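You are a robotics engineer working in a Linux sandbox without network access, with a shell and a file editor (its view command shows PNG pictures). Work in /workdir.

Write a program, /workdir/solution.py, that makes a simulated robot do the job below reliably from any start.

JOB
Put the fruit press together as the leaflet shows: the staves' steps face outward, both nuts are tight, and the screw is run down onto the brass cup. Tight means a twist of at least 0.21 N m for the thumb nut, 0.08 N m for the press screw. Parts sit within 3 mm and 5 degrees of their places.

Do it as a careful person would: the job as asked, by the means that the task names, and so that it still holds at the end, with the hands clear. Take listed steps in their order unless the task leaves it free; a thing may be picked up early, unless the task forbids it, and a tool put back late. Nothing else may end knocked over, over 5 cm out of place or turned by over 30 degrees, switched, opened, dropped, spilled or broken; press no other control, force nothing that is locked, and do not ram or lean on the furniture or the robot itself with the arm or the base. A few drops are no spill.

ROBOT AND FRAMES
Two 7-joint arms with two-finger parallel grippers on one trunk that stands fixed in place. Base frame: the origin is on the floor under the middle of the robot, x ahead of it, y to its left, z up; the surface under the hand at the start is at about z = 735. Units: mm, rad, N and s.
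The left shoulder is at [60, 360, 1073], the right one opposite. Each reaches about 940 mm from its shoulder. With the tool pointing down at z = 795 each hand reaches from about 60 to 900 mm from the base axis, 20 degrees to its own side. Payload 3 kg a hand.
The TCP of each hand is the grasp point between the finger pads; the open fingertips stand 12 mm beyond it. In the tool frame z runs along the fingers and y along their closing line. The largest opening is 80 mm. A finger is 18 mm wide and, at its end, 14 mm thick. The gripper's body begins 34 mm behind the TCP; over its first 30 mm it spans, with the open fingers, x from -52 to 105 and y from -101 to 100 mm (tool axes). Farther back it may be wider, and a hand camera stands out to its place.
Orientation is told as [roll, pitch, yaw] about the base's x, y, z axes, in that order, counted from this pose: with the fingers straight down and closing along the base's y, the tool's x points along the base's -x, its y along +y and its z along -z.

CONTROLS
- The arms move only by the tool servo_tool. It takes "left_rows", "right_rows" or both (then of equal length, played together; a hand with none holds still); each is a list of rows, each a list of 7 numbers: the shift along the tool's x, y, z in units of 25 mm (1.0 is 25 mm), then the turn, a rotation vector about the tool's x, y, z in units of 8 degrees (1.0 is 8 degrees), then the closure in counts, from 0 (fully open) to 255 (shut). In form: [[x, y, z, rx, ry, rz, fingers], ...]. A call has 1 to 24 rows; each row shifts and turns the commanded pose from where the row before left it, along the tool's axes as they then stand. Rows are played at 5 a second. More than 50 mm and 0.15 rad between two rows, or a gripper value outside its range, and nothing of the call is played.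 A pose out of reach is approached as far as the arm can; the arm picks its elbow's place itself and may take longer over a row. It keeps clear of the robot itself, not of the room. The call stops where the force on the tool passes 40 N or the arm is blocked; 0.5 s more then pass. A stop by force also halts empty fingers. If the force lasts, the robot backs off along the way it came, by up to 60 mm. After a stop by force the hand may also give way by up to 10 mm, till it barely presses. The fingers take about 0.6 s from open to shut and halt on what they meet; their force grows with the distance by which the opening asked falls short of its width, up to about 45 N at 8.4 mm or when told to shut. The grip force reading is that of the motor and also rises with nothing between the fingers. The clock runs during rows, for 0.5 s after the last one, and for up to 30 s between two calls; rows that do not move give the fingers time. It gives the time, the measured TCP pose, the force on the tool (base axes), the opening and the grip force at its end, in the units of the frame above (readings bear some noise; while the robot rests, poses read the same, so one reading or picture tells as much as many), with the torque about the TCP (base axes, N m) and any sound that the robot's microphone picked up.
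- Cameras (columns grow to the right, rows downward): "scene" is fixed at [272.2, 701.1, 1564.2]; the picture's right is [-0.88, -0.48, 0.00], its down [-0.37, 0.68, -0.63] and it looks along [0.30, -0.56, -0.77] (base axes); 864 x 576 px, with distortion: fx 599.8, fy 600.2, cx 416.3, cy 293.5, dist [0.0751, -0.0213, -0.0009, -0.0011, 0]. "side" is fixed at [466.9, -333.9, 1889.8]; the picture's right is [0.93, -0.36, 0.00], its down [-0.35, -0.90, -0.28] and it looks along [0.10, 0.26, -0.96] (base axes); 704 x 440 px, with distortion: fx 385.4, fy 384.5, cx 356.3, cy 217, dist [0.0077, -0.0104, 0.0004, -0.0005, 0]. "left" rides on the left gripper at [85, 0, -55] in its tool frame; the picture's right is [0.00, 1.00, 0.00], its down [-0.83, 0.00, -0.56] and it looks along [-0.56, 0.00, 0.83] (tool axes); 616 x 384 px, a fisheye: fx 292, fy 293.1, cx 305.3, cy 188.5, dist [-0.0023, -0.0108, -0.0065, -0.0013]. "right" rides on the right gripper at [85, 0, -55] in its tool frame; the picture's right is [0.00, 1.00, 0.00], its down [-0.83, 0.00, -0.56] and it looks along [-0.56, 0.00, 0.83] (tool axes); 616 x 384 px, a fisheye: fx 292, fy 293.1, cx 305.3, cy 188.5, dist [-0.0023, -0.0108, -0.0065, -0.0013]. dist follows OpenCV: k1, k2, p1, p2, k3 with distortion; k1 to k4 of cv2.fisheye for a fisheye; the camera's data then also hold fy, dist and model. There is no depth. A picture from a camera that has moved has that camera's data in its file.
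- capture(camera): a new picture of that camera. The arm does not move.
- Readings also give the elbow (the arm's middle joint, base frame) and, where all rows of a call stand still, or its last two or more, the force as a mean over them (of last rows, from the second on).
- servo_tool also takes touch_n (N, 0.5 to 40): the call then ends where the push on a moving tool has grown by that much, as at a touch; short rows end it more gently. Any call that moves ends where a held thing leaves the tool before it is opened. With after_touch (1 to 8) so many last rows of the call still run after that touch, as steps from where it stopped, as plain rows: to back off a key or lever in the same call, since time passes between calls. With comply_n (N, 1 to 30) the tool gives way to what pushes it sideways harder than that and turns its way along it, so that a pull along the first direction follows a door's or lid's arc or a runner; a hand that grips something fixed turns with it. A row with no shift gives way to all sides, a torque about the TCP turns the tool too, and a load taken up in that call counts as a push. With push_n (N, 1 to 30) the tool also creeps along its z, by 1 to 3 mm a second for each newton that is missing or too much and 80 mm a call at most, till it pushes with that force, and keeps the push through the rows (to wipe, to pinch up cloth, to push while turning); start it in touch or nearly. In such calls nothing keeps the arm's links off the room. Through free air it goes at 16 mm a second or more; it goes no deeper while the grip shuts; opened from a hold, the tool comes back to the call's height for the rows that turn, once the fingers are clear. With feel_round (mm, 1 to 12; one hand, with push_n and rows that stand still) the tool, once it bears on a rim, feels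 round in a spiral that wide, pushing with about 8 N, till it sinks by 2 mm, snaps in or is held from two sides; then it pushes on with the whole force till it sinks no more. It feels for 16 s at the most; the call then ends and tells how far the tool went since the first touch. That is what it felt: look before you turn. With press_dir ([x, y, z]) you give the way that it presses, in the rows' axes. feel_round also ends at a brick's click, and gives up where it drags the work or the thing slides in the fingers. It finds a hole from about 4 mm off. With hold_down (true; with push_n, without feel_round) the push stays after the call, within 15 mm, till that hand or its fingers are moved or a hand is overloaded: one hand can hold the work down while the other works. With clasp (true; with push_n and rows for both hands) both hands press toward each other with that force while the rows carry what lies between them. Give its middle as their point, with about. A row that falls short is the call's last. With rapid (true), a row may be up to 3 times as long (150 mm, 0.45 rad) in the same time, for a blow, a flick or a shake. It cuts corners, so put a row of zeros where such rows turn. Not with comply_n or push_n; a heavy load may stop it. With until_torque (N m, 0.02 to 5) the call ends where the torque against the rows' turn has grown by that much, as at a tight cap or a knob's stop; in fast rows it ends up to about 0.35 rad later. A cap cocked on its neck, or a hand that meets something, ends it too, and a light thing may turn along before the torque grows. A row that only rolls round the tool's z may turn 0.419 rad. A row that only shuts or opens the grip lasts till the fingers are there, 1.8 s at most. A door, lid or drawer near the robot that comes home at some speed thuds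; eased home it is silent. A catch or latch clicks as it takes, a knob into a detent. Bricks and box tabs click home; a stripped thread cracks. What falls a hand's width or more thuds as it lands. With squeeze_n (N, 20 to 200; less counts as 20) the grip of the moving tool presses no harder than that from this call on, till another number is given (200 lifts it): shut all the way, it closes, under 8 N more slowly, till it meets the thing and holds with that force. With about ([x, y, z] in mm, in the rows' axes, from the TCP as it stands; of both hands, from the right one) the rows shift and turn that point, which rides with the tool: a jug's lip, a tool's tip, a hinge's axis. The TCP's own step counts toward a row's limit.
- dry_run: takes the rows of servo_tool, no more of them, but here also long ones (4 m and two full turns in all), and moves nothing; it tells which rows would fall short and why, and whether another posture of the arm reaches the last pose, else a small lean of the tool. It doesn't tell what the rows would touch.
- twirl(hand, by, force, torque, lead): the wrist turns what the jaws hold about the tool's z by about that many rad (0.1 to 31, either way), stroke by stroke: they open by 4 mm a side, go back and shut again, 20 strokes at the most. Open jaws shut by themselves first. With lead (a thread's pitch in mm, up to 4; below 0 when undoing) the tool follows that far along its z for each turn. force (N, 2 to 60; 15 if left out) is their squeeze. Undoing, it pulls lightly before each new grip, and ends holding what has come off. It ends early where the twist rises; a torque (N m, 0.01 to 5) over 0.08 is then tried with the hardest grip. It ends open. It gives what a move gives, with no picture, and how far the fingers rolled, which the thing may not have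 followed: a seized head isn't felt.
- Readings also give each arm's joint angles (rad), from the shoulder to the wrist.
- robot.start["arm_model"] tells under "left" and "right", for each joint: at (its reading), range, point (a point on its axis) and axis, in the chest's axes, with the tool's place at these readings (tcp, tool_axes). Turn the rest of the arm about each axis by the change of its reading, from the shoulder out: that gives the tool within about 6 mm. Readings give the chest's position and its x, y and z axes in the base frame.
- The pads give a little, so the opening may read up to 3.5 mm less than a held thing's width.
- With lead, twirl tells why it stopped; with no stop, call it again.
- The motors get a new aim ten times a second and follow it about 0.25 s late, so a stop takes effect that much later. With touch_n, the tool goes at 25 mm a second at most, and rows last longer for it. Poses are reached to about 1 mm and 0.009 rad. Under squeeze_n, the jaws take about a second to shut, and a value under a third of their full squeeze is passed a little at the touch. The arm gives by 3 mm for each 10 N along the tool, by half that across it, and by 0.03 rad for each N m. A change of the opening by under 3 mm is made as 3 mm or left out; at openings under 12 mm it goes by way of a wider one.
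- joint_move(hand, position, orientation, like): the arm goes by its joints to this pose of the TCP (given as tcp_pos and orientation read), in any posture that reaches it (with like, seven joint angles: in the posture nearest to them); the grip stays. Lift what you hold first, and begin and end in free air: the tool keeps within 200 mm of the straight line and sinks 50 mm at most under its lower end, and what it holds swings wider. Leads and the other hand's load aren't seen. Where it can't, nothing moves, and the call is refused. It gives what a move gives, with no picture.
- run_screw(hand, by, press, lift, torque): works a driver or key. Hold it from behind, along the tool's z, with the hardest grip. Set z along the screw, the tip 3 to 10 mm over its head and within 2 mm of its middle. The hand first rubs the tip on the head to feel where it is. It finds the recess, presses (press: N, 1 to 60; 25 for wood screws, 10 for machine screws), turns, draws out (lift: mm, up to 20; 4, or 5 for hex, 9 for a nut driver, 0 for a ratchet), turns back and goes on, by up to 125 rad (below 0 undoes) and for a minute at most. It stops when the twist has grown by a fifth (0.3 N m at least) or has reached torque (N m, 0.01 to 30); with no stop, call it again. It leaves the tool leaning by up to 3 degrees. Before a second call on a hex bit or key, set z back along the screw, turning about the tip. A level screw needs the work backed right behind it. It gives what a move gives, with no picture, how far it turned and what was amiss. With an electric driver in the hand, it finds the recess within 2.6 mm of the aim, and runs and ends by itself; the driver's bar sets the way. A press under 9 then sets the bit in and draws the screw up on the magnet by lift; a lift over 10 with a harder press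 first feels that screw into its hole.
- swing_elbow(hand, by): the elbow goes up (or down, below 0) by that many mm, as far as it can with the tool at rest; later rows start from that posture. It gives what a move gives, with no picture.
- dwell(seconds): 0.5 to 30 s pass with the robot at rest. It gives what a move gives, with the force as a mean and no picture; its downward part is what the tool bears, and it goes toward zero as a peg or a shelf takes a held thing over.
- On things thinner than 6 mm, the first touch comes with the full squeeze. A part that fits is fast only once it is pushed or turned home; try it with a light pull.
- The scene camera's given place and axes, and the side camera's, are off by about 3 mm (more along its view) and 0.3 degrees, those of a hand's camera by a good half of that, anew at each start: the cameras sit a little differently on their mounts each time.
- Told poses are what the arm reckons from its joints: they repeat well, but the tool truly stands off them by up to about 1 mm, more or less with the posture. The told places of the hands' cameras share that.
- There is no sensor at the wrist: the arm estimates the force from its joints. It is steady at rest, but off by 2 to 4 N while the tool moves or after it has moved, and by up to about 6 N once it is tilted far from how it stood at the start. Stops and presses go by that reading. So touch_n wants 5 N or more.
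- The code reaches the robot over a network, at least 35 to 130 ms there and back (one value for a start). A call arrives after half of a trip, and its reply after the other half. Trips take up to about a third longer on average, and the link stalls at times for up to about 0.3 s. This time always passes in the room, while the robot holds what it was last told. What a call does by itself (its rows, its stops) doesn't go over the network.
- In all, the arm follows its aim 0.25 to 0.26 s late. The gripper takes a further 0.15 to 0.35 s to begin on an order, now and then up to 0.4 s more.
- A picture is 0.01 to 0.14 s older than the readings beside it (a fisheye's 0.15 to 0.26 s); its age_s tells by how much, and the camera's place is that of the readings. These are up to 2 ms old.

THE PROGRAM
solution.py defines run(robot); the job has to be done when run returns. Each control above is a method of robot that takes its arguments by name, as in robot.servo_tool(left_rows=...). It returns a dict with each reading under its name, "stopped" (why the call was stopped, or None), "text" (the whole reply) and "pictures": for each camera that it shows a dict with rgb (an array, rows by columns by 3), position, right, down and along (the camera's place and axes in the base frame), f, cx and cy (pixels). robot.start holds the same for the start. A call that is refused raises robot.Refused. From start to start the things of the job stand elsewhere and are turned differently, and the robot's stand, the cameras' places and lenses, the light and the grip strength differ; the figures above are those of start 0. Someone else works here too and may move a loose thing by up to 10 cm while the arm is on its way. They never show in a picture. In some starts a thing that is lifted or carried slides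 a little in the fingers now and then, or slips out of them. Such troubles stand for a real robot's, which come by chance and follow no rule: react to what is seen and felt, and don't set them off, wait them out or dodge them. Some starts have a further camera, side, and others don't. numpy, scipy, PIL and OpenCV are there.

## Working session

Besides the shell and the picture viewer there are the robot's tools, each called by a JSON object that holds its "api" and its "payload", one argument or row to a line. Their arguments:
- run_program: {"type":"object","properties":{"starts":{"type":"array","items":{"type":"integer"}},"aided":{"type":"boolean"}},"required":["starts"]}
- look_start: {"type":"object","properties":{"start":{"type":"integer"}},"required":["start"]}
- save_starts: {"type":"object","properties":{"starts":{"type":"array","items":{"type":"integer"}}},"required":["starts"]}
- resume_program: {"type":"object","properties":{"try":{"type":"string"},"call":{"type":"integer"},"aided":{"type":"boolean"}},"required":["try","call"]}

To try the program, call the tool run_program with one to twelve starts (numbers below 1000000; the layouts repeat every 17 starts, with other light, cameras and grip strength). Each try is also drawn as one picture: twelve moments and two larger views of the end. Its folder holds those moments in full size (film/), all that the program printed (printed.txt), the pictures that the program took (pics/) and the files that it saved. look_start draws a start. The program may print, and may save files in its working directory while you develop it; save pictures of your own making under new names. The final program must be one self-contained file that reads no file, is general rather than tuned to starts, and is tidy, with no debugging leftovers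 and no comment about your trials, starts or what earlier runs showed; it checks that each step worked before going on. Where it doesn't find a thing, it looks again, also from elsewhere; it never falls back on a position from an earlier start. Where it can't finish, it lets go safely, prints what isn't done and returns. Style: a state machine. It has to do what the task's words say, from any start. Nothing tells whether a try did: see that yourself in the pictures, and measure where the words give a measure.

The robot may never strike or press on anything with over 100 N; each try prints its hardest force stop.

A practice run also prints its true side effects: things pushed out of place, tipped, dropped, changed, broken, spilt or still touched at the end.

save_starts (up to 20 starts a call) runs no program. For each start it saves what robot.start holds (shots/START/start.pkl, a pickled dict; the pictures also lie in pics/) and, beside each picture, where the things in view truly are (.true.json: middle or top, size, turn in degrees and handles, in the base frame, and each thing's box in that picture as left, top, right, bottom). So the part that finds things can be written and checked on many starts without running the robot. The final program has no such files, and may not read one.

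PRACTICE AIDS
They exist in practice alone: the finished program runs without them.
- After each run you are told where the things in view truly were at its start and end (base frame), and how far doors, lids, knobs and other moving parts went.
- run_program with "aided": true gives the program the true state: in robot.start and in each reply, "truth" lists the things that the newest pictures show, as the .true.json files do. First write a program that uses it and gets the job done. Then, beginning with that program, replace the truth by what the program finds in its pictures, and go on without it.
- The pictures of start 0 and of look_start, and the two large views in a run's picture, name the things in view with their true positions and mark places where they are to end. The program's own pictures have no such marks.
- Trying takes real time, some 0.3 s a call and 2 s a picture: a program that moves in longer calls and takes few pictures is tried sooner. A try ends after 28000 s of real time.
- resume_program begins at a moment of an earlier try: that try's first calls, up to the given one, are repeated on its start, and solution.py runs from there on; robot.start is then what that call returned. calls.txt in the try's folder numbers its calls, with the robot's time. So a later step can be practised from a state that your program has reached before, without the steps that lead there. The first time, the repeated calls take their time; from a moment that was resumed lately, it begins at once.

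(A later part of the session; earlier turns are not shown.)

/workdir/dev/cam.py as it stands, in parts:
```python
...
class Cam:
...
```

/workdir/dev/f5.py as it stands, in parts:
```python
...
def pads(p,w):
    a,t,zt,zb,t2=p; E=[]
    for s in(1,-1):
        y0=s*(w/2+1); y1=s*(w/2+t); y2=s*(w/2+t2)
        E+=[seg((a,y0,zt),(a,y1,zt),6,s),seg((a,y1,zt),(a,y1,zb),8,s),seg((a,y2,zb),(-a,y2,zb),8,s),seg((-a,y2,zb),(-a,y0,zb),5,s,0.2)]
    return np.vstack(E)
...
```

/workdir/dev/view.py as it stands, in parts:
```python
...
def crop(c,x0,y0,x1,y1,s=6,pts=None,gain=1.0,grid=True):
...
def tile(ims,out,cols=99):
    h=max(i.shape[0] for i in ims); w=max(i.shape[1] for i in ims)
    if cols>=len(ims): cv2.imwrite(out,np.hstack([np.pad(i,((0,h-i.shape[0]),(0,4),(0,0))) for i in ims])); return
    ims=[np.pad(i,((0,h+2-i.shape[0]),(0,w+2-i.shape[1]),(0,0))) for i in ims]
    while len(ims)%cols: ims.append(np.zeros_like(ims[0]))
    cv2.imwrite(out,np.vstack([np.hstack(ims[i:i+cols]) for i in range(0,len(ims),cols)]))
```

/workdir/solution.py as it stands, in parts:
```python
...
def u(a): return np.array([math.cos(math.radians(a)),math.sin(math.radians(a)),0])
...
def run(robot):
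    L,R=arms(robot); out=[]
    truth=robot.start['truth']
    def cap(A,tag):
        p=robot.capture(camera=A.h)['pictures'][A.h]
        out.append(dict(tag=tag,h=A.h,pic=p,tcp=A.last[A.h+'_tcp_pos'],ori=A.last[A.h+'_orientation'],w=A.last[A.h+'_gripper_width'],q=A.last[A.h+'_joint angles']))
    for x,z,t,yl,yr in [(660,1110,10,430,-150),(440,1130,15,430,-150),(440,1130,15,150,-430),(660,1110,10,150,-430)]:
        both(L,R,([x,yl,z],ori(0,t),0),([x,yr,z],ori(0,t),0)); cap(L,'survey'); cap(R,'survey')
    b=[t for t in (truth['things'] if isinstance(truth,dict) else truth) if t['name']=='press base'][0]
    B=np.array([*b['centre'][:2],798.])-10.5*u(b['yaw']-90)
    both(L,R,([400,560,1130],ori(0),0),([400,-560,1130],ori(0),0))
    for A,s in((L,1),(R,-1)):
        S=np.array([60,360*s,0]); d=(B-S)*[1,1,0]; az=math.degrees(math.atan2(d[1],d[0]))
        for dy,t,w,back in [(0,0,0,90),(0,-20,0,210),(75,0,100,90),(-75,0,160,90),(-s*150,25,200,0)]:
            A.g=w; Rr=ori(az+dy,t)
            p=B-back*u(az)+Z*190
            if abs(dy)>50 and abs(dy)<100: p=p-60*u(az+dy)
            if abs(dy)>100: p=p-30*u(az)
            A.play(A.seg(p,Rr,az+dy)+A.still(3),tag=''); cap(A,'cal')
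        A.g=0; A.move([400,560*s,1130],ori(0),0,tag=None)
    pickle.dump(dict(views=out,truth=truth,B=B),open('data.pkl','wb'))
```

View /workdir/out/a.png

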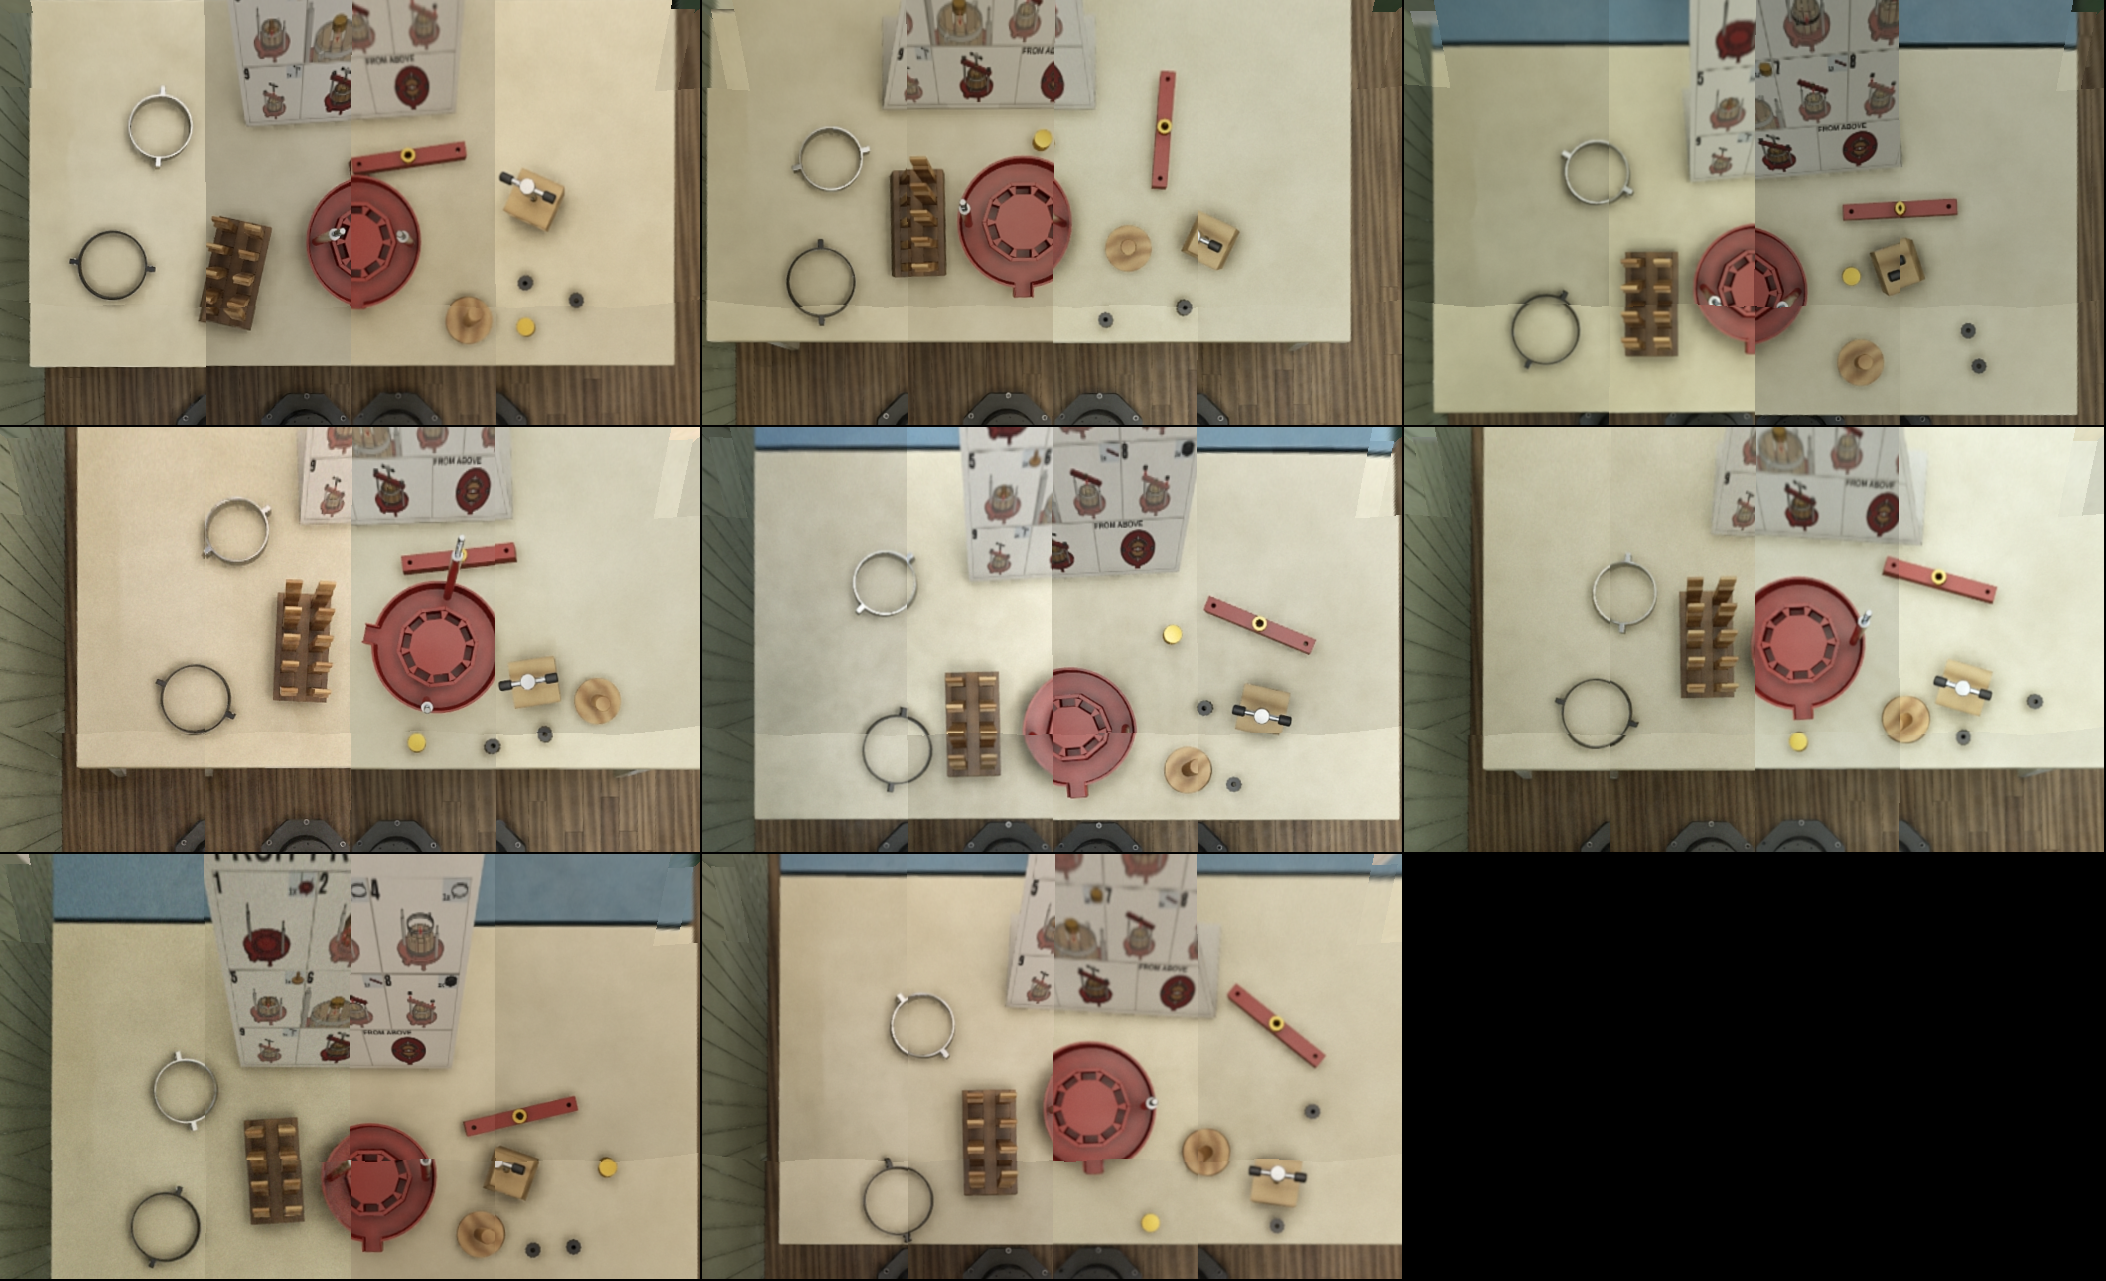

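```bash
cd /workdir/dev && cat > data.py <<'E'
from view import *
import pickle,glob
def load(s):
    return pickle.load(open(glob.glob(f'/workdir/runs/01[34]_start{s}/data.pkl')[0],'rb'))
E
cat > t.py <<'E'
from data import *
ims=[]
for s in (17,24):
    D=load(s)
    for k in (0,3,):
        c=Cam(D['views'][k]['pic']); ims.append(crop(c,130,245,220,335,8,gain=1.6)); 
    c=Cam(D['views'][11]['pic']); ims.append(crop(c,215,245,305,335,8,gain=1.6))
tile(ims,'../out/a.png',3)
E
python3 t.py
```

```text
(no output)
```

View /workdir/out/a.png

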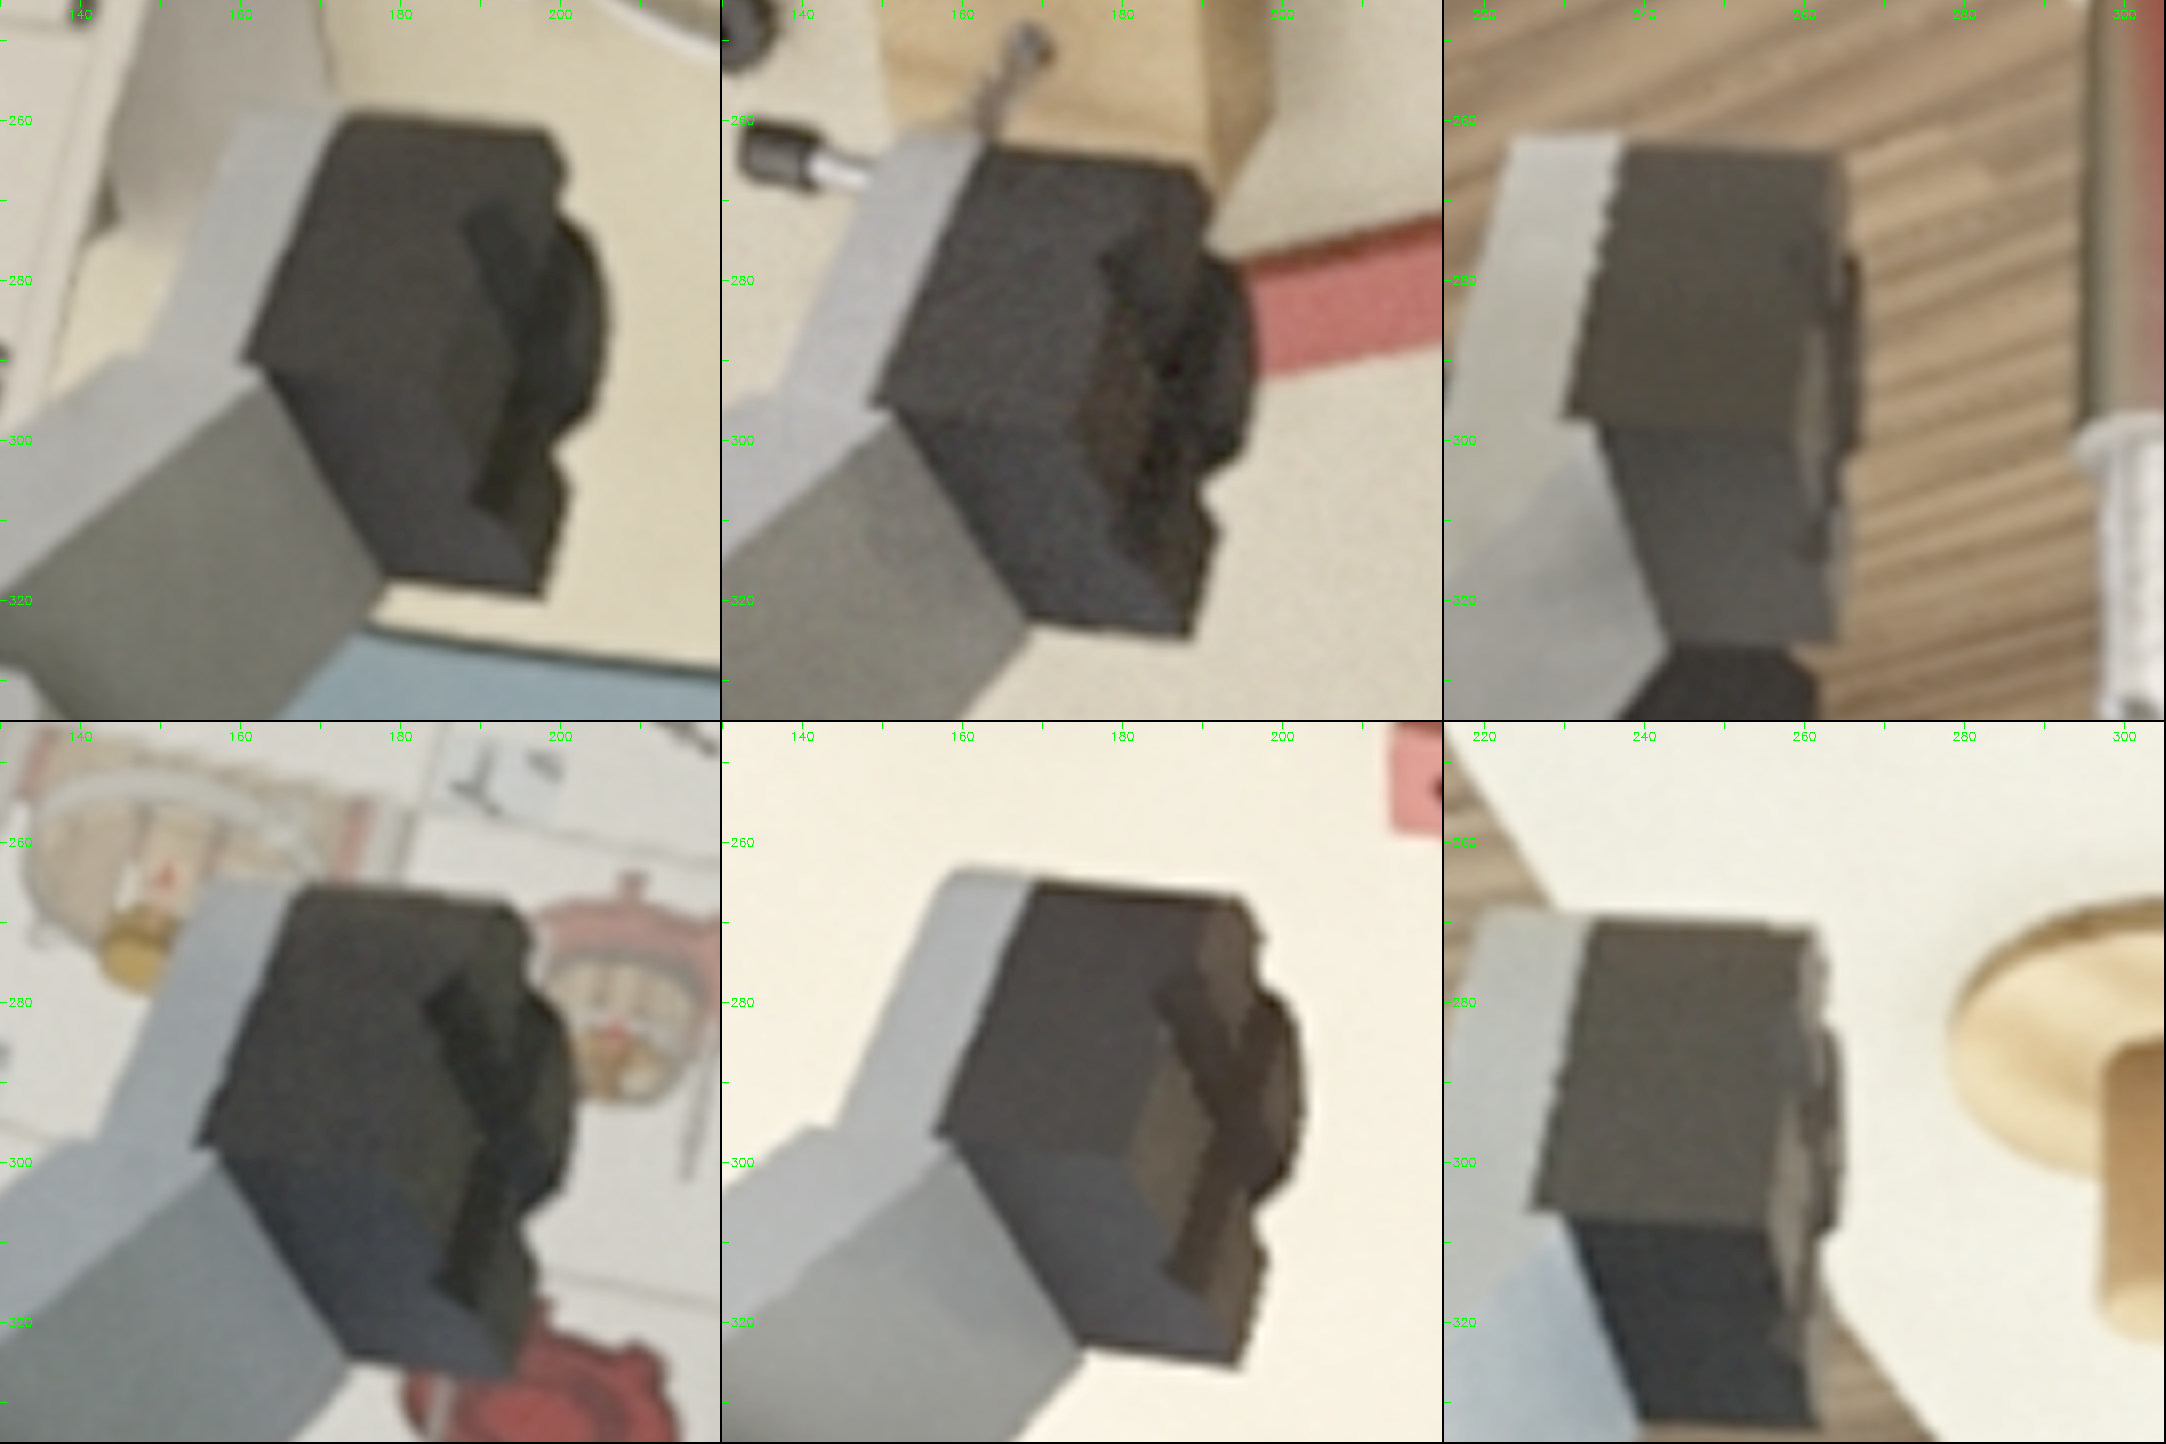

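```bash
cd /workdir/dev && cat > t.py <<'E'
from data import *
from scipy.spatial.transform import Rotation as Rot
np.set_printoptions(precision=2,suppress=True,linewidth=200)
R0=np.diag([-1.,1,-1])
a=np.radians(34.2); M=np.array([[0,1,0],[-np.cos(a),0,-np.sin(a)],[-np.sin(a),0,np.cos(a)]])
for s in (17,20,24,30):
    D=load(s)
    for h in('left','right'):
        A=[]
        for v in D['views']:
            if v['h']!=h: continue
            c=Cam(v['pic']); R=Rot.from_euler('xyz',v['ori']).as_matrix()@R0
            Rp=c.R.T@M
            A.append(np.r_[Rp.T@(c.o-v['tcp']), c.o-v['tcp']-Rp@[85,0,-55], 1000*Rot.from_matrix(R.T@Rp).as_rotvec()])
        print(s,h,np.mean(A,0),np.std(A,0))
print({k:v for k,v in D['views'][0]['pic'].items() if k!='rgb'})
st=pickle.load(open('../shots/3/start.pkl','rb')); print(st['arm_model']['left']); print(st.keys())
E
python3 t.py
```

```text
17 left [ 85.31  -0.53 -55.19  -0.65  -0.84   0.26   0.34  -0.51   0.54] [0.68 0.59 0.26 0.16 0.14 0.27 0.77 1.1  0.62]
17 right [ 85.28  -0.09 -54.68  -0.37  -0.19  -0.32   0.23   0.43   0.91] [0.21 0.27 0.24 0.16 0.17 0.19 1.16 0.74 0.51]
20 left [ 85.69   0.08 -55.18  -0.97   0.14   0.22   0.65  -0.55  -2.07] [0.58 0.43 0.28 0.21 0.19 0.19 0.77 0.55 0.5 ]
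20 right [ 85.12   0.31 -54.61  -0.28   0.21  -0.39   1.02  -0.17  -2.29] [0.16 0.27 0.16 0.21 0.24 0.14 0.77 0.97 0.52]
24 left [ 85.3    0.69 -55.18  -0.     1.22   0.21   0.8    0.04  -0.27] [0.54 0.84 0.25 0.26 0.13 0.22 0.91 1.03 0.68]
24 right [ 84.86   0.1  -54.45   0.25   0.39  -0.53  -0.26   0.27   0.34] [0.2  0.42 0.15 0.19 0.09 0.19 1.14 0.58 0.55]
30 left [ 85.4   -0.38 -55.08  -0.74  -0.49   0.13  -0.08   0.35  -0.91] [0.55 0.45 0.22 0.15 0.1  0.17 0.96 0.98 0.86]
30 right [ 85.11   0.11 -54.67  -0.32   0.08  -0.33  -0.95   0.19  -0.71] [0.3  0.23 0.24 0.15 0.22 0.2  0.97 1.26 0.91]
{'position': array([ 584.3,  429.7, 1178.7]), 'right': array([-0.  ,  1.  ,  0.01]), 'down': array([ 0.91, -0.  ,  0.41]), 'along': array([ 0.41,  0.01, -0.91]), 'f': 292.0, 'cx': 305.3, 'cy': 188.5, 'fy': 293.1, 'dist': array([-0.  , -0.01, -0.01, -0.  ]), 'model': 'fisheye', 'age_s': 0.222}
{'at': [0.04695, -0.07732, 0.05044, 2.2623, 0.00489, 0.95609, 0.09425], 'range': [[-2.86234, 2.86234], [-1.72788, 1.72788], [-2.86234, 2.86234], [0.10472, 3.03687], [-2.86234, 2.86234], [-0.57596, 3.12414], [-3.64774, 2.07694]], 'point': [[60.0, 360.0, 0.0], [60.0, 360.0, 0.0], [35.6, 361.1, 315.1], [117.5, 353.1, 321.4], [477.2, 318.7, 167.5], [477.2, 318.7, 167.5], [564.8, 310.4, 60.5]], 'axis': [[0.0, 0.0, -1.0], [0.0469, 0.9989, 0.0], [0.0772, -0.0036, -0.997], [0.097, 0.9953, 0.0039], [-0.8135, 0.077, 0.5764], [0.0942, 0.9956, -0.0001], [-0.0004, 0.0001, 1.0]], 'slides': [False, False, False, False, False, False, False], 'tcp': [564.9, 310.4, -39.5], 'tool_axes': [[-1.0, 0.0001, -0.0004], [0.0001, 1.0, -0.0001], [0.0004, -0.0001, -1.0]]}
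dict_keys(['stopped', 'text', 'time', 'left_tcp_pos', 'left_orientation', 'left_wrist_force', 'left_ft_torque', 'left_gripper_width', 'left_grip_force', 'left_joint angles', 'left_elbow', 'right_tcp_pos', 'right_orientation', 'right_wrist_force', 'right_ft_torque', 'right_gripper_width', 'right_grip_force', 'right_joint angles', 'right_elbow', 'chest position', 'chest axes', 'pictures', 'arm_model'])
```

```bash
mkdir -p /workdir/src && cd /workdir/src && cat > 1_geometry.py <<'E'
"""Put the fruit press together.

The hand cameras survey the table and are calibrated on the press base. A state
machine then fetches the parts in the leaflet's order, measures each one before
the grasp and again in the fingers, sets it in its place by touch and checks
it. Last it tightens the nuts and runs the screw down onto the cup.

Lengths are in mm, angles in degrees, poses are 4 x 4 matrices.
"""
import itertools
import math
from dataclasses import dataclass, field

import cv2
import numpy as np
from scipy.optimize import linear_sum_assignment
from scipy.spatial.transform import Rotation

TABLE = 735.0
UP = np.array([0.0, 0.0, 1.0])
FINGERS_DOWN = np.diag([-1.0, 1.0, -1.0, 1.0])
inv = np.linalg.inv
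norm = np.linalg.norm


# ---------------------------------------------------------------- geometry

def frame(x=0.0, y=0.0, z=0.0, yaw=0.0, pitch=0.0, roll=0.0):
    pose = np.eye(4)
    pose[:3, :3] = Rotation.from_euler("ZYX", [yaw, pitch, roll], degrees=True).as_matrix()
    pose[:3, 3] = x, y, z
    return pose


def hand_frame(x=0.0, y=0.0, z=0.0, yaw=0.0, tilt=0.0):
    """Tool pose with the fingers down; a positive tilt lifts the camera."""
    return frame(x, y, z, yaw, tilt) @ FINGERS_DOWN


def twist(six):
    """Pose of a shift and a rotation vector."""
    pose = np.eye(4)
    pose[:3, :3] = cv2.Rodrigues(np.radians(np.asarray(six[3:], float)))[0]
    pose[:3, 3] = six[:3]
    return pose


def untwist(pose):
    return np.r_[pose[:3, 3], np.degrees(Rotation.from_matrix(pose[:3, :3]).as_rotvec())]


def apply(pose, points):
    return points @ pose[:3, :3].T + pose[:3, 3]


def shifted(pose, by):
    pose = pose.copy()
    pose[:3, 3] += by
    return pose


def at_height(pose, z):
    return shifted(pose, (z - pose[2, 3]) * UP)


def heading(pose):
    """The turn about the vertical that is left once the lean is taken out."""
    return math.degrees(math.atan2(pose[1, 0] - pose[0, 1], pose[0, 0] + pose[1, 1]))


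def wrap(angle, period=360.0):
    return (angle + period / 2) % period - period / 2


def apart(a, b):
    """Level distance between two poses."""
    return norm(a[:2, 3] - b[:2, 3])


@dataclass
class Solid:
    """A box, or a rod along its own z that may have a bore."""
    pose: np.ndarray
    half: np.ndarray
    colour: str = ""
    round: bool = False
    bore: float = 0.0
    sharp: bool = True      # whether its edges are used for measuring

    def moved(self, pose):
        return Solid(pose @ self.pose, self.half, self.colour, self.round, self.bore, self.sharp)

    def distance(self, points):
        """Signed distance of the points from the surface."""
        p = np.abs((points - self.pose[:3, 3]) @ self.pose[:3, :3])
        if self.round:
            r = np.hypot(p[..., 0], p[..., 1])
            a = b = np.maximum(r - self.half[0], self.bore - r if self.bore else -np.inf)
            b = np.minimum(b, 0)
        else:
            a, b = p[..., 0] - self.half[0], p[..., 1] - self.half[1]
        c = p[..., 2] - self.half[2]
        outside = np.sqrt(sum(np.maximum(v, 0) ** 2 for v in (a, b, c)))
        return outside + np.minimum(np.maximum(np.maximum(a, b), c), 0)

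    def hides(self, points, eye, grow):
        """Whether the solid, grown by so much, lies between each point and the eye."""
        start = (points - self.pose[:3, 3]) @ self.pose[:3, :3]
        ray = (eye - points) @ self.pose[:3, :3]
        length = norm(ray, axis=1)
        ray = ray / length[:, None] + 1e-9
        half = self.half + grow
        a, b = (-half - start) / ray, (half - start) / ray
        enter = np.maximum(np.minimum(a, b).max(axis=1), 0)
        leave = np.minimum(np.maximum(a, b).min(axis=1), length)
        if not self.round:
            return leave - enter > 0.3
        level = (ray[:, :2] ** 2).sum(axis=1)
        nearest = -(start[:, :2] * ray[:, :2]).sum(axis=1) / level
        miss = ((start[:, :2] + nearest[:, None] * ray[:, :2]) ** 2).sum(axis=1)

        def chord(radius):
            span = np.sqrt(np.maximum(max(radius, 0) ** 2 - miss, 0) / level)
            return np.maximum(np.minimum(leave, nearest + span)
                              - np.maximum(enter, nearest - span), 0)

        return chord(half[0]) - (chord(self.bore - grow) if self.bore else 0) > 0.3

    def edges(self, eye):
        """Samples of the rims, corners and outline, as seen from the eye."""
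        x, y, z = self.half
        if self.round:
            rims = [circle(r, h) for r in (x, self.bore) if r for h in (-z, z)]
            ex, ey, _ = apply(inv(self.pose), eye)
            if math.hypot(ex, ey) > x:
                spread = math.acos(x / math.hypot(ex, ey))
                for angle in math.atan2(ey, ex) + np.array([-spread, spread]):
                    foot = x * math.cos(angle), x * math.sin(angle)
                    rims.append(line((*foot, -z), (*foot, z)))
            return move_edges(self.pose, np.vstack(rims))
        corners = list(itertools.product((-x, x), (-y, y), (-z, z)))
        return move_edges(self.pose, np.vstack([
            line(a, b) for a, b in itertools.combinations(corners, 2)
            if np.count_nonzero(np.subtract(a, b)) == 1]))


def box(x, y, z, colour="", at=np.eye(4), sharp=True):
    """A box between the pairs of bounds; a single number stands for a centred size."""
    bounds = np.array([(-v / 2, v / 2) if np.isscalar(v) else v for v in (x, y, z)], float)
    return Solid(at @ frame(*bounds.mean(axis=1)), np.ptp(bounds, axis=1) / 2, colour, sharp=sharp)


def rod(radius, z, colour="", at=np.eye(4), bore=0.0, sharp=True):
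    half = np.array([radius, radius, abs(z[1] - z[0]) / 2])
    return Solid(at @ frame(z=(z[0] + z[1]) / 2), half, colour, True, bore, sharp)


# An edge sample is a point, a direction and a sign: +1 where the picture is
# brighter on the edge's left, -1 on its right, 0 where that is not known.

def line(a, b, sign=0, pitch=2.5):
    a, b = np.array(a, float), np.array(b, float)
    length = norm(b - a)
    count = int(np.clip(length / pitch, 2, 24))
    trim = min(0.3, 1.8 / length)
    along = np.linspace(trim, 1 - trim, count)[:, None]
    return np.hstack([a + along * (b - a), np.tile([*(b - a) / length, sign], (count, 1))])


def outline(corners, sign=0, pitch=2.5):
    return np.vstack([line(a, b, sign, pitch) for a, b in zip(corners, corners[1:])])


def circle(radius, z, sign=0):
    angle = np.linspace(0, 2 * math.pi, int(np.clip(radius * 2.5, 16, 72)), endpoint=False)
    c, s, one = np.cos(angle), np.sin(angle), np.ones_like(angle)
    return np.stack([radius * c, radius * s, z * one, -s, c, 0 * one, sign * one], axis=1)


def move_edges(pose, edges):
    return np.hstack([apply(pose, edges[:, :3]), edges[:, 3:6] @ pose[:3, :3].T, edges[:, 6:]])


@dataclass
class Shape:
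    """Solids and further edges, about an origin under the middle."""
    solids: list
    marks: np.ndarray = field(default_factory=lambda: np.zeros((0, 7)))
    period: float = 360.0       # the turn that leaves it alike; 0 for a round thing


@dataclass(eq=False)
class Thing:
    """A shape at a pose: in the base frame, or in the tool's while it is held."""
    name: str
    shape: Shape
    pose: np.ndarray
    held: bool = False

    def solids(self):
        return [solid.moved(self.pose) for solid in self.shape.solids]


E
cat > 2_shapes.py <<'E'
# ---------------------------------------------------------------- the things

POST = 98.0             # from the base's axis, along its x; the spout points along its -y
RING = 56.0             # the pockets' distance from the axis
FLOOR = 63.0            # heights above the table: the basket's floor,
SHOULDER = 172.0        # the posts' shoulders
POST_TOP = 205.0        # and their ends
POCKETS = [frame(yaw=18 + 36 * k) @ frame(x=RING, z=45) for k in range(10)]
SLOTS = [frame(42 * i, 26 * j, 8) for i in range(-2, 3) for j in (-1, 1)]
LEVEL_X = frame(pitch=90)


def base_shape():
    solids = [rod(117.5, (45, 58), "red", bore=113, sharp=False),
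              rod(116, (25, 45), "red", sharp=False),
              rod(47, (45, FLOOR), "red", sharp=False),
              box(36, (-138, -116), (38, 55), "red", sharp=False)]
    for x in (-POST, POST):
        solids += [rod(7.5, (45, SHOULDER), at=frame(x)),
                   rod(3.8, (SHOULDER, POST_TOP - 1), at=frame(x))]
    mouth = outline([(7.3 * a, 13.3 * b, FLOOR - 45)
                     for a, b in ((-1, -1), (1, -1), (1, 1), (-1, 1), (-1, -1))], -1, 4)
    return Shape(solids, np.vstack([move_edges(pocket, mouth) for pocket in POCKETS]))


def hoop_shape(radius, colour):
    lugs = [box((radius, radius + 16.5), 10, (0, 16), colour, frame(yaw=a)) for a in (0, 180)]
    return Shape([rod(radius, (0, 16), colour, bore=radius - 4), *lugs], period=180)


def leaflet_shape():
    board = frame(pitch=28)
    return Shape([box((0, 4), 425, (0, 300), at=board, sharp=False),
                  box((0, 180), 425, (0, 5), sharp=False)])


SHAPES = {
    "base": base_shape(),
    "leaflet": leaflet_shape(),
    "rack": Shape([box(218, 104, (0, 25), "brown")], period=180),
    "block": Shape([box(80, 80, (0, 50), "wood")], period=90),
    "stave": Shape([box(14, 26, (0, 82), "wood"), box((-7, 1), 26, (82, 100), "wood")]),
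    "wide hoop": hoop_shape(69, "dark"),
    "narrow hoop": hoop_shape(63, "steel"),
    "plate": Shape([rod(46.5, (0, 12), "wood"), rod(13.5, (12, 72), "wood")], period=0),
    "cup": Shape([rod(18.5, (0, 17), "brass")], period=0),
    "beam": Shape([box(228, 30, (0, 16), "red"), rod(13.5, (16, 26), "brass", bore=6.5)],
                  np.vstack([move_edges(frame(x), circle(4.5, 16, -1)) for x in (-POST, POST)]),
                  period=180),
    "nut": Shape([rod(14.5, (0, 16), "dark", bore=4.5)], period=0),
    "screw": Shape([rod(6, (0, 98)), rod(11.5, (98, 116), "steel"),
                    rod(4, (-26, 26), at=frame(z=107) @ LEVEL_X),
                    rod(7.5, (26, 44), "dark", frame(z=107) @ LEVEL_X),
                    rod(7.5, (-44, -26), "dark", frame(z=107) @ LEVEL_X)], period=180),
}


def finger_shape(opening):
    """The fingers in the tool frame, with the edges of their dark pads."""
    solids, marks = [], []
    for side in (1, -1):
        inner, outer = side * opening / 2, side * (opening / 2 + 8.2)
        solids += [box(18, sorted((inner, inner + side * 14)), (-6, 12), sharp=False),
                   box(20, sorted((inner + side * 8, inner + side * 25)), (-36, -4), sharp=False)]
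        marks += [outline([(8.8, inner + side, 12), (8.8, outer, 12), (8.8, outer, -5.5)],
                          side, 1.2),
                  outline([(8.8, outer - side * 0.6, -5.5), (-8.8, outer - side * 0.6, -5.5),
                           (-8.8, inner + side, -5.5)], side, 1.2)]
    return Shape(solids, np.vstack(marks))


E
cat > 3_vision.py <<'E'
# ---------------------------------------------------------------- pictures

@dataclass(eq=False)
class Mount:
    """Where a hand's camera sits in the tool frame."""
    pose: np.ndarray


class View:
    """A picture of a hand's camera, with the tool's pose and opening."""

    def __init__(self, picture, pose, mount, opening):
        self.pose, self.mount = pose, mount
        self.fingers = Thing("fingers", finger_shape(opening), np.eye(4), held=True)
        self.focal = np.array([picture["f"], picture.get("fy", picture["f"])])
        self.centre = np.array([picture["cx"], picture["cy"]])
        self.lens = np.r_[np.asarray(picture["dist"], float)[3::-1], 1]
        self.image = cv2.GaussianBlur(picture["rgb"].astype(np.float32), (0, 0), 0.6)

    def to_camera(self, thing=None):
        """The pose that takes a thing's points, or the base frame's, to the camera's axes."""
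        if thing is None:
            return inv(self.pose @ self.mount.pose)
        return (inv(self.mount.pose) if thing.held else self.to_camera()) @ thing.pose

    def project(self, points):
        radius = np.hypot(points[..., 0], points[..., 1]) + 1e-9
        angle = np.arctan2(radius, points[..., 2])
        scale = angle * np.polyval(self.lens, np.minimum(angle, 1.2) ** 2) / radius
        return points[..., :2] * scale[..., None] * self.focal + self.centre

    def shows(self, pixels):
        """Whether the pixels lie in the lens's circle and above the gripper's body."""
        across, down = np.moveaxis((pixels - self.centre) / self.focal, -1, 0)
        return ((np.hypot(across, down) < 1.0) & (pixels[..., 1] > 3)
                & (down < 0.63 - 0.2 * across ** 2))

    def sample(self, pixels, image=None):
        return cv2.remap(self.image if image is None else image, pixels.astype(np.float32),
                         None, cv2.INTER_LINEAR, borderMode=cv2.BORDER_REPLICATE)


class Sighting:
    """The edges of a thing that one view should show, and the contrast across each."""
    STEP = 0.25

    def __init__(self, view, thing, others, slack):
        self.view, self.thing = view, thing
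        to_camera = view.to_camera(thing)
        eye = inv(to_camera)[:3, 3]
        edges = np.vstack([thing.shape.marks] + [
            solid.edges(eye) for solid in thing.shape.solids if solid.sharp])
        edges = move_edges(to_camera, edges)
        edges = edges[view.shows(view.project(edges[:, :3]))]
        for other in [] if thing is view.fingers else {thing, view.fingers, *others}:
            pose = view.to_camera(other)
            for solid in other.shape.solids:
                grow = -0.15 if other is thing else 1.0
                edges = edges[~solid.moved(pose).hides(edges[:, :3], np.zeros(3), grow)]
        pixels = view.project(edges[:, :3])
        along = view.project(edges[:, :3] + edges[:, 3:6]) - pixels
        per_mm = norm(along, axis=1)
        scale = view.focal[0] / norm(edges[:, :3], axis=1)
        keep = per_mm > 0.3 * scale
        self.points = apply(inv(to_camera), edges[keep, :3])
        self.pixels, along = pixels[keep], along[keep] / per_mm[keep, None]
        self.normals = along[:, ::-1] * [1, -1]
        if not keep.any():
            return
        self.middle = int((slack * scale.max() + 4) / self.STEP)
        offsets = np.arange(-self.middle - 3, self.middle + 4) * self.STEP
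        across = self.pixels[:, None] + self.normals[:, None] * offsets[:, None]
        profile = sum(view.sample(across + k * along[:, None]) for k in (-1, 0, 1)) / 3
        slope = profile[:, 6:] - profile[:, :-6]
        sign = edges[keep, 6:]
        self.contrast = np.where(sign, np.maximum(sign * slope[..., 0], 0),
                                 norm(slope, axis=2) / math.sqrt(3))

    def offsets(self):
        """How far each edge has moved across itself since the sighting was made, in pixels."""
        pixels = self.view.project(apply(self.view.to_camera(self.thing), self.points))
        return ((pixels - self.pixels) * self.normals).sum(axis=1)

    def slopes(self, body, axes):
        """Change of the offsets with each of the body's six moves that is named."""
        pose, before = body.pose, self.offsets()
        columns = []
        for step in np.eye(6)[axes] * 0.05:
            body.pose = pose @ twist(step)
            columns.append((self.offsets() - before) / 0.05)
        body.pose = pose
        return np.array(columns).T

    def peaks(self):
        c = self.contrast
        is_peak = (c[:, 1:-1] >= c[:, 2:]) & (c[:, 1:-1] > c[:, :-2])
        return np.pad(is_peak * np.clip((c[:, 1:-1] - 3) / 12, 0, 1), ((0, 0), (1, 1)))

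    def rating(self, blur):
        """For each edge and offset, how near a clear edge of the picture is."""
        span = np.arange(-int(2 * blur / self.STEP), int(2 * blur / self.STEP) + 1)
        peaks = np.pad(self.peaks(), ((0, 0), (len(span) // 2,) * 2))
        width = self.contrast.shape[1]
        return np.max([peaks[:, i:i + width] * math.exp(-(k * self.STEP / blur) ** 2)
                       for i, k in enumerate(span)], axis=0)

    def matches(self, reach):
        """Offset and strength of the picture's best edge near each of the model's."""
        grid = (np.arange(self.contrast.shape[1]) - self.middle) * self.STEP
        near = np.exp(-((grid - self.offsets()[:, None]) / reach) ** 2)
        peaks = self.peaks()
        best = np.argmax(peaks * near * self.contrast ** 0.3, axis=1)
        best = np.clip(best, 1, len(grid) - 2)
        rows = np.arange(len(best))
        a, b, c = (self.contrast[rows, best + k] for k in (-1, 0, 1))
        fine = np.clip(0.5 * (a - c) / np.minimum(a - 2 * b + c, -1e-6), -1, 1)
        return grid[best] + fine * self.STEP, peaks[rows, best] * (near[rows, best] > 0.1)


def sight(pairs, others, slack):
    sightings = [Sighting(view, thing, others, slack) for view, thing in pairs]
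    return [s for s in sightings if len(s.points) >= 6]


def search(sightings, body, spread):
    """Move the body, within the spread of its six moves, to where the edges match best."""
    spread = np.asarray(spread, float)
    axes = spread > 0
    slopes = [s.slopes(body, axes) for s in sightings]
    random = np.random.default_rng(0)
    best = np.zeros((1, axes.sum()))
    for share, blur, count in ((1, 2.5, 2500), (0.25, 1.6, 1200), (0.08, 1.0, 600)):
        tries = best[random.integers(len(best), size=count)]
        tries = np.vstack([best, tries + random.uniform(-share, share, tries.shape)])
        score = -0.02 * sum(len(s.points) for s in sightings) * (tries ** 2).mean(axis=1)
        for s, slope in zip(sightings, slopes):
            rating = s.rating(blur)
            index = np.rint((tries * spread[axes]) @ slope.T / s.STEP).astype(int) + s.middle
            index = np.clip(index, 0, rating.shape[1] - 1)
            score += rating[np.arange(len(rating)), index].sum(axis=1)
        best = tries[np.argsort(-score)[:12]]
    move = np.zeros(6)
    move[axes] = best[0] * spread[axes]
    body.pose = body.pose @ twist(move)


def adjust(sightings, priors):
    """Robust least squares on the edges. Priors: {body: (pose, its six uncertainties)}.

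    Returns the share of the edges that the pictures show where they should be.
    """
    axes = {body: np.asarray(sigma) > 0 for body, (_, sigma) in priors.items()}
    ends = np.cumsum([a.sum() for a in axes.values()])
    columns = {body: slice(end - axes[body].sum(), end) for body, end in zip(axes, ends)}
    stiffness = np.concatenate([np.asarray(sigma, float)[axes[body]] ** -2
                                for body, (_, sigma) in priors.items()])
    blocks = []
    for s in sightings:
        blocks.append(np.zeros((len(s.points), ends[-1])))
        for body in {s.thing, s.view, s.view.mount} & set(priors):
            blocks[-1][:, columns[body]] = s.slopes(body, axes[body])
    jacobian = np.vstack(blocks)
    for reach in (2.5, 1.8, 1.3, 1.0, 1.0):
        found, strength = np.hstack([s.matches(reach) for s in sightings])
        error = np.concatenate([s.offsets() for s in sightings]) - found
        drift = np.concatenate([untwist(inv(pose) @ body.pose)[axes[body]]
                                for body, (pose, _) in priors.items()])
        step = np.zeros(ends[-1])
        for _ in range(4):
            weight = strength / (1 + ((error + jacobian @ step) / (0.4 * reach)) ** 2) / 0.7 ** 2
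            step = -np.linalg.solve((jacobian.T * weight) @ jacobian + np.diag(stiffness),
                                    jacobian.T @ (weight * error) + stiffness * drift)
        for body in priors:
            move = np.zeros(6)
            move[axes[body]] = step[columns[body]]
            body.pose = body.pose @ twist(move)
    return float(np.mean(strength * np.exp(-(error + jacobian @ step) ** 2)))


def measure(thing, views, spread, others=(), sigma=None):
    """Fit the thing's pose to the views; returns how well it matches, 0 to 1."""
    spread = np.asarray(spread, float)
    pairs = [(view, thing) for view in views]
    prior = thing.pose, spread if sigma is None else sigma
    size = max(norm(s.pose[:3, 3]) + norm(s.half) for s in thing.shape.solids)
    sightings = sight(pairs, others, norm(spread[:3]) + math.radians(spread[3:].max()) * size)
    if sightings:
        search(sightings, thing, spread)
        sightings = sight(pairs, others, 2)
    return adjust(sightings, {thing: prior}) if sightings else 0.0


E
cat > ../build.sh <<'E'
#!/bin/bash
cd /workdir && cat src/[0-9]_*.py > dev/sol.py && if [ -n "$1" ]; then cat dev/sol.py $2 > solution.py; fi
E
chmod +x ../build.sh; ../build.sh
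cat > ../dev/dv.py <<'E'
from sol import *
import sol, pickle, glob, json, time
from view import tile
np.set_printoptions(precision=2,suppress=True,linewidth=200)
def tool(tcp,ori):
    T=np.eye(4); T[:3,:3]=Rotation.from_euler('xyz',ori).as_matrix(); T[:3,3]=tcp; return T@FINGERS_DOWN
a=np.radians(34.2); NOM=np.eye(4); NOM[:3,:3]=np.array([[0,1,0],[-np.cos(a),0,-np.sin(a)],[-np.sin(a),0,np.cos(a)]]).T; NOM[:3,3]=85,0,-55
def campose(p):
    T=np.eye(4); u,_,v=np.linalg.svd(np.array([p['right'],p['down'],p['along']]).T); T[:3,:3]=u@v; T[:3,3]=p['position']; return T
def load(s,cal=False):
    D=pickle.load(open(glob.glob(f'/workdir/runs/01[34]_start{s}/data.pkl')[0],'rb'))
    M={h:Mount(NOM.copy()) for h in('left','right')}
    if cal:
        c=pickle.load(open('/workdir/dev/cal.pkl','rb'))[s]
        for h in M: M[h].pose=c[h]
    V=[]
    for v in D['views']:
        w=View(v['pic'],tool(v['tcp'],v['ori']),M[v['h']],v['w']); w.h=v['h']; w.tag=v['tag']; w.w=v['w']; V.append(w)
    tr=D['truth']; tr=tr['things'] if isinstance(tr,dict) else tr
    return V,M,truth(tr)
def truth(tr):
    out=[]
    for t in tr:
        x,y,z=t['centre']; yaw=t['yaw']; n=t['name']
        if n=='press base': out.append(Thing('base',SHAPES['base'],frame(x,y,735,yaw)@frame(y=10.5)))
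        elif n=='stave': out.append(Thing(n,SHAPES[n],frame(x,y,z-50,yaw-90)))
        elif 'hoop' in n: out.append(Thing(n,SHAPES[n],frame(x,y,z-8,yaw+90)))
        elif n=='pressing plate': out.append(Thing('plate',SHAPES['plate'],frame(x,y,z-36)))
        elif n=='thrust cup': out.append(Thing('cup',SHAPES['cup'],frame(x,y,z-8)))
        elif n=='press beam': out.append(Thing('beam',SHAPES['beam'],frame(x,y,z-13,yaw)))
    return out
def picview(path,mount,w=80):
    d=json.load(open(path.replace('.png','.json'))); d['rgb']=cv2.imread(path)[:,:,::-1].copy()
    return View(d,campose(d)@inv(NOM),mount,w)
def show(view,things,others=(),size=600,pad=12,gain=1.0,win=None):
    S=[Sighting(view,t,others,1) for t in things]; P=np.vstack([s.pixels for s in S])
    if len(P)==0: return np.zeros((size,size,3),np.uint8)
    c=(P.min(0)+P.max(0))/2; r=np.ptp(P,axis=0).max()/2+pad
    if win is not None: c,r=np.array(win[:2]),win[2]
    k=size/(2*r); M=np.array([[k,0,-(c[0]-r)*k],[0,k,-(c[1]-r)*k]])
    im=cv2.warpAffine(np.clip(255*(view.image[:,:,::-1]/255)**(1/gain),0,255).astype(np.uint8),M,(size,size),flags=cv2.INTER_CUBIC)
    for s in S:
        if len(s.points)==0: continue
        f,st=s.matches(1.0)
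        for p,e,w in zip(s.pixels,f,st):
            q=(M[:,:2]@p+M[:,2])*16
            cv2.circle(im,(int(q[0]),int(q[1])),22,(0,255,0) if w>0.3 and abs(e)<0.7 else (255,0,255) if w>0.3 else (255,128,0),-1,cv2.LINE_AA,4)
    return im
def xyz(t): return np.r_[t.pose[:3,3],heading(t.pose)]
E
cd ../dev && cat > t.py <<'E'
from dv import *
V,M,T=load(17); base=T[0]
ims=[]
for h in M:
    vs=[v for v in V if v.h==h]
    t0=time.time()
    S=sight([(v,v.fingers) for v in vs],[],7); search(S,M[h],[6,6,6,0,0,0]); print(untwist(inv(NOM)@M[h].pose))
    S=sight([(v,v.fingers) for v in vs],[],2); print(adjust(S,{M[h]:(NOM,[2,2,2,.01,.01,.01])}),untwist(inv(NOM)@M[h].pose))
    print(xyz(base),measure(base,vs[4:],[4,4,3,0,0,3]),xyz(base),time.time()-t0)
    ims+=[show(vs[4],[base]),show(vs[7],[base]),show(vs[7],[vs[7].fingers])]
tile(ims,'../out/a.png',3)
E
python3 t.py
```

```text
[-0.74  2.27  0.66  0.    0.    0.  ]
0.6520870321831611 [-0.74  2.18  0.67  0.   -0.   -0.01]
[ 580.45 -122.49  735.    177.  ] 0.7075748795701371 [ 580.13 -122.41  734.55  176.35] 0.6569259166717529
[1.87 1.59 4.5  0.   0.   0.  ]
0.6583148762782193 [1.81 1.49 4.31 0.   0.   0.01]
[ 580.13 -122.41  734.55  176.35] 0.6182314904750834 [ 580.79 -122.44  735.21  176.78] 0.638784646987915
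```

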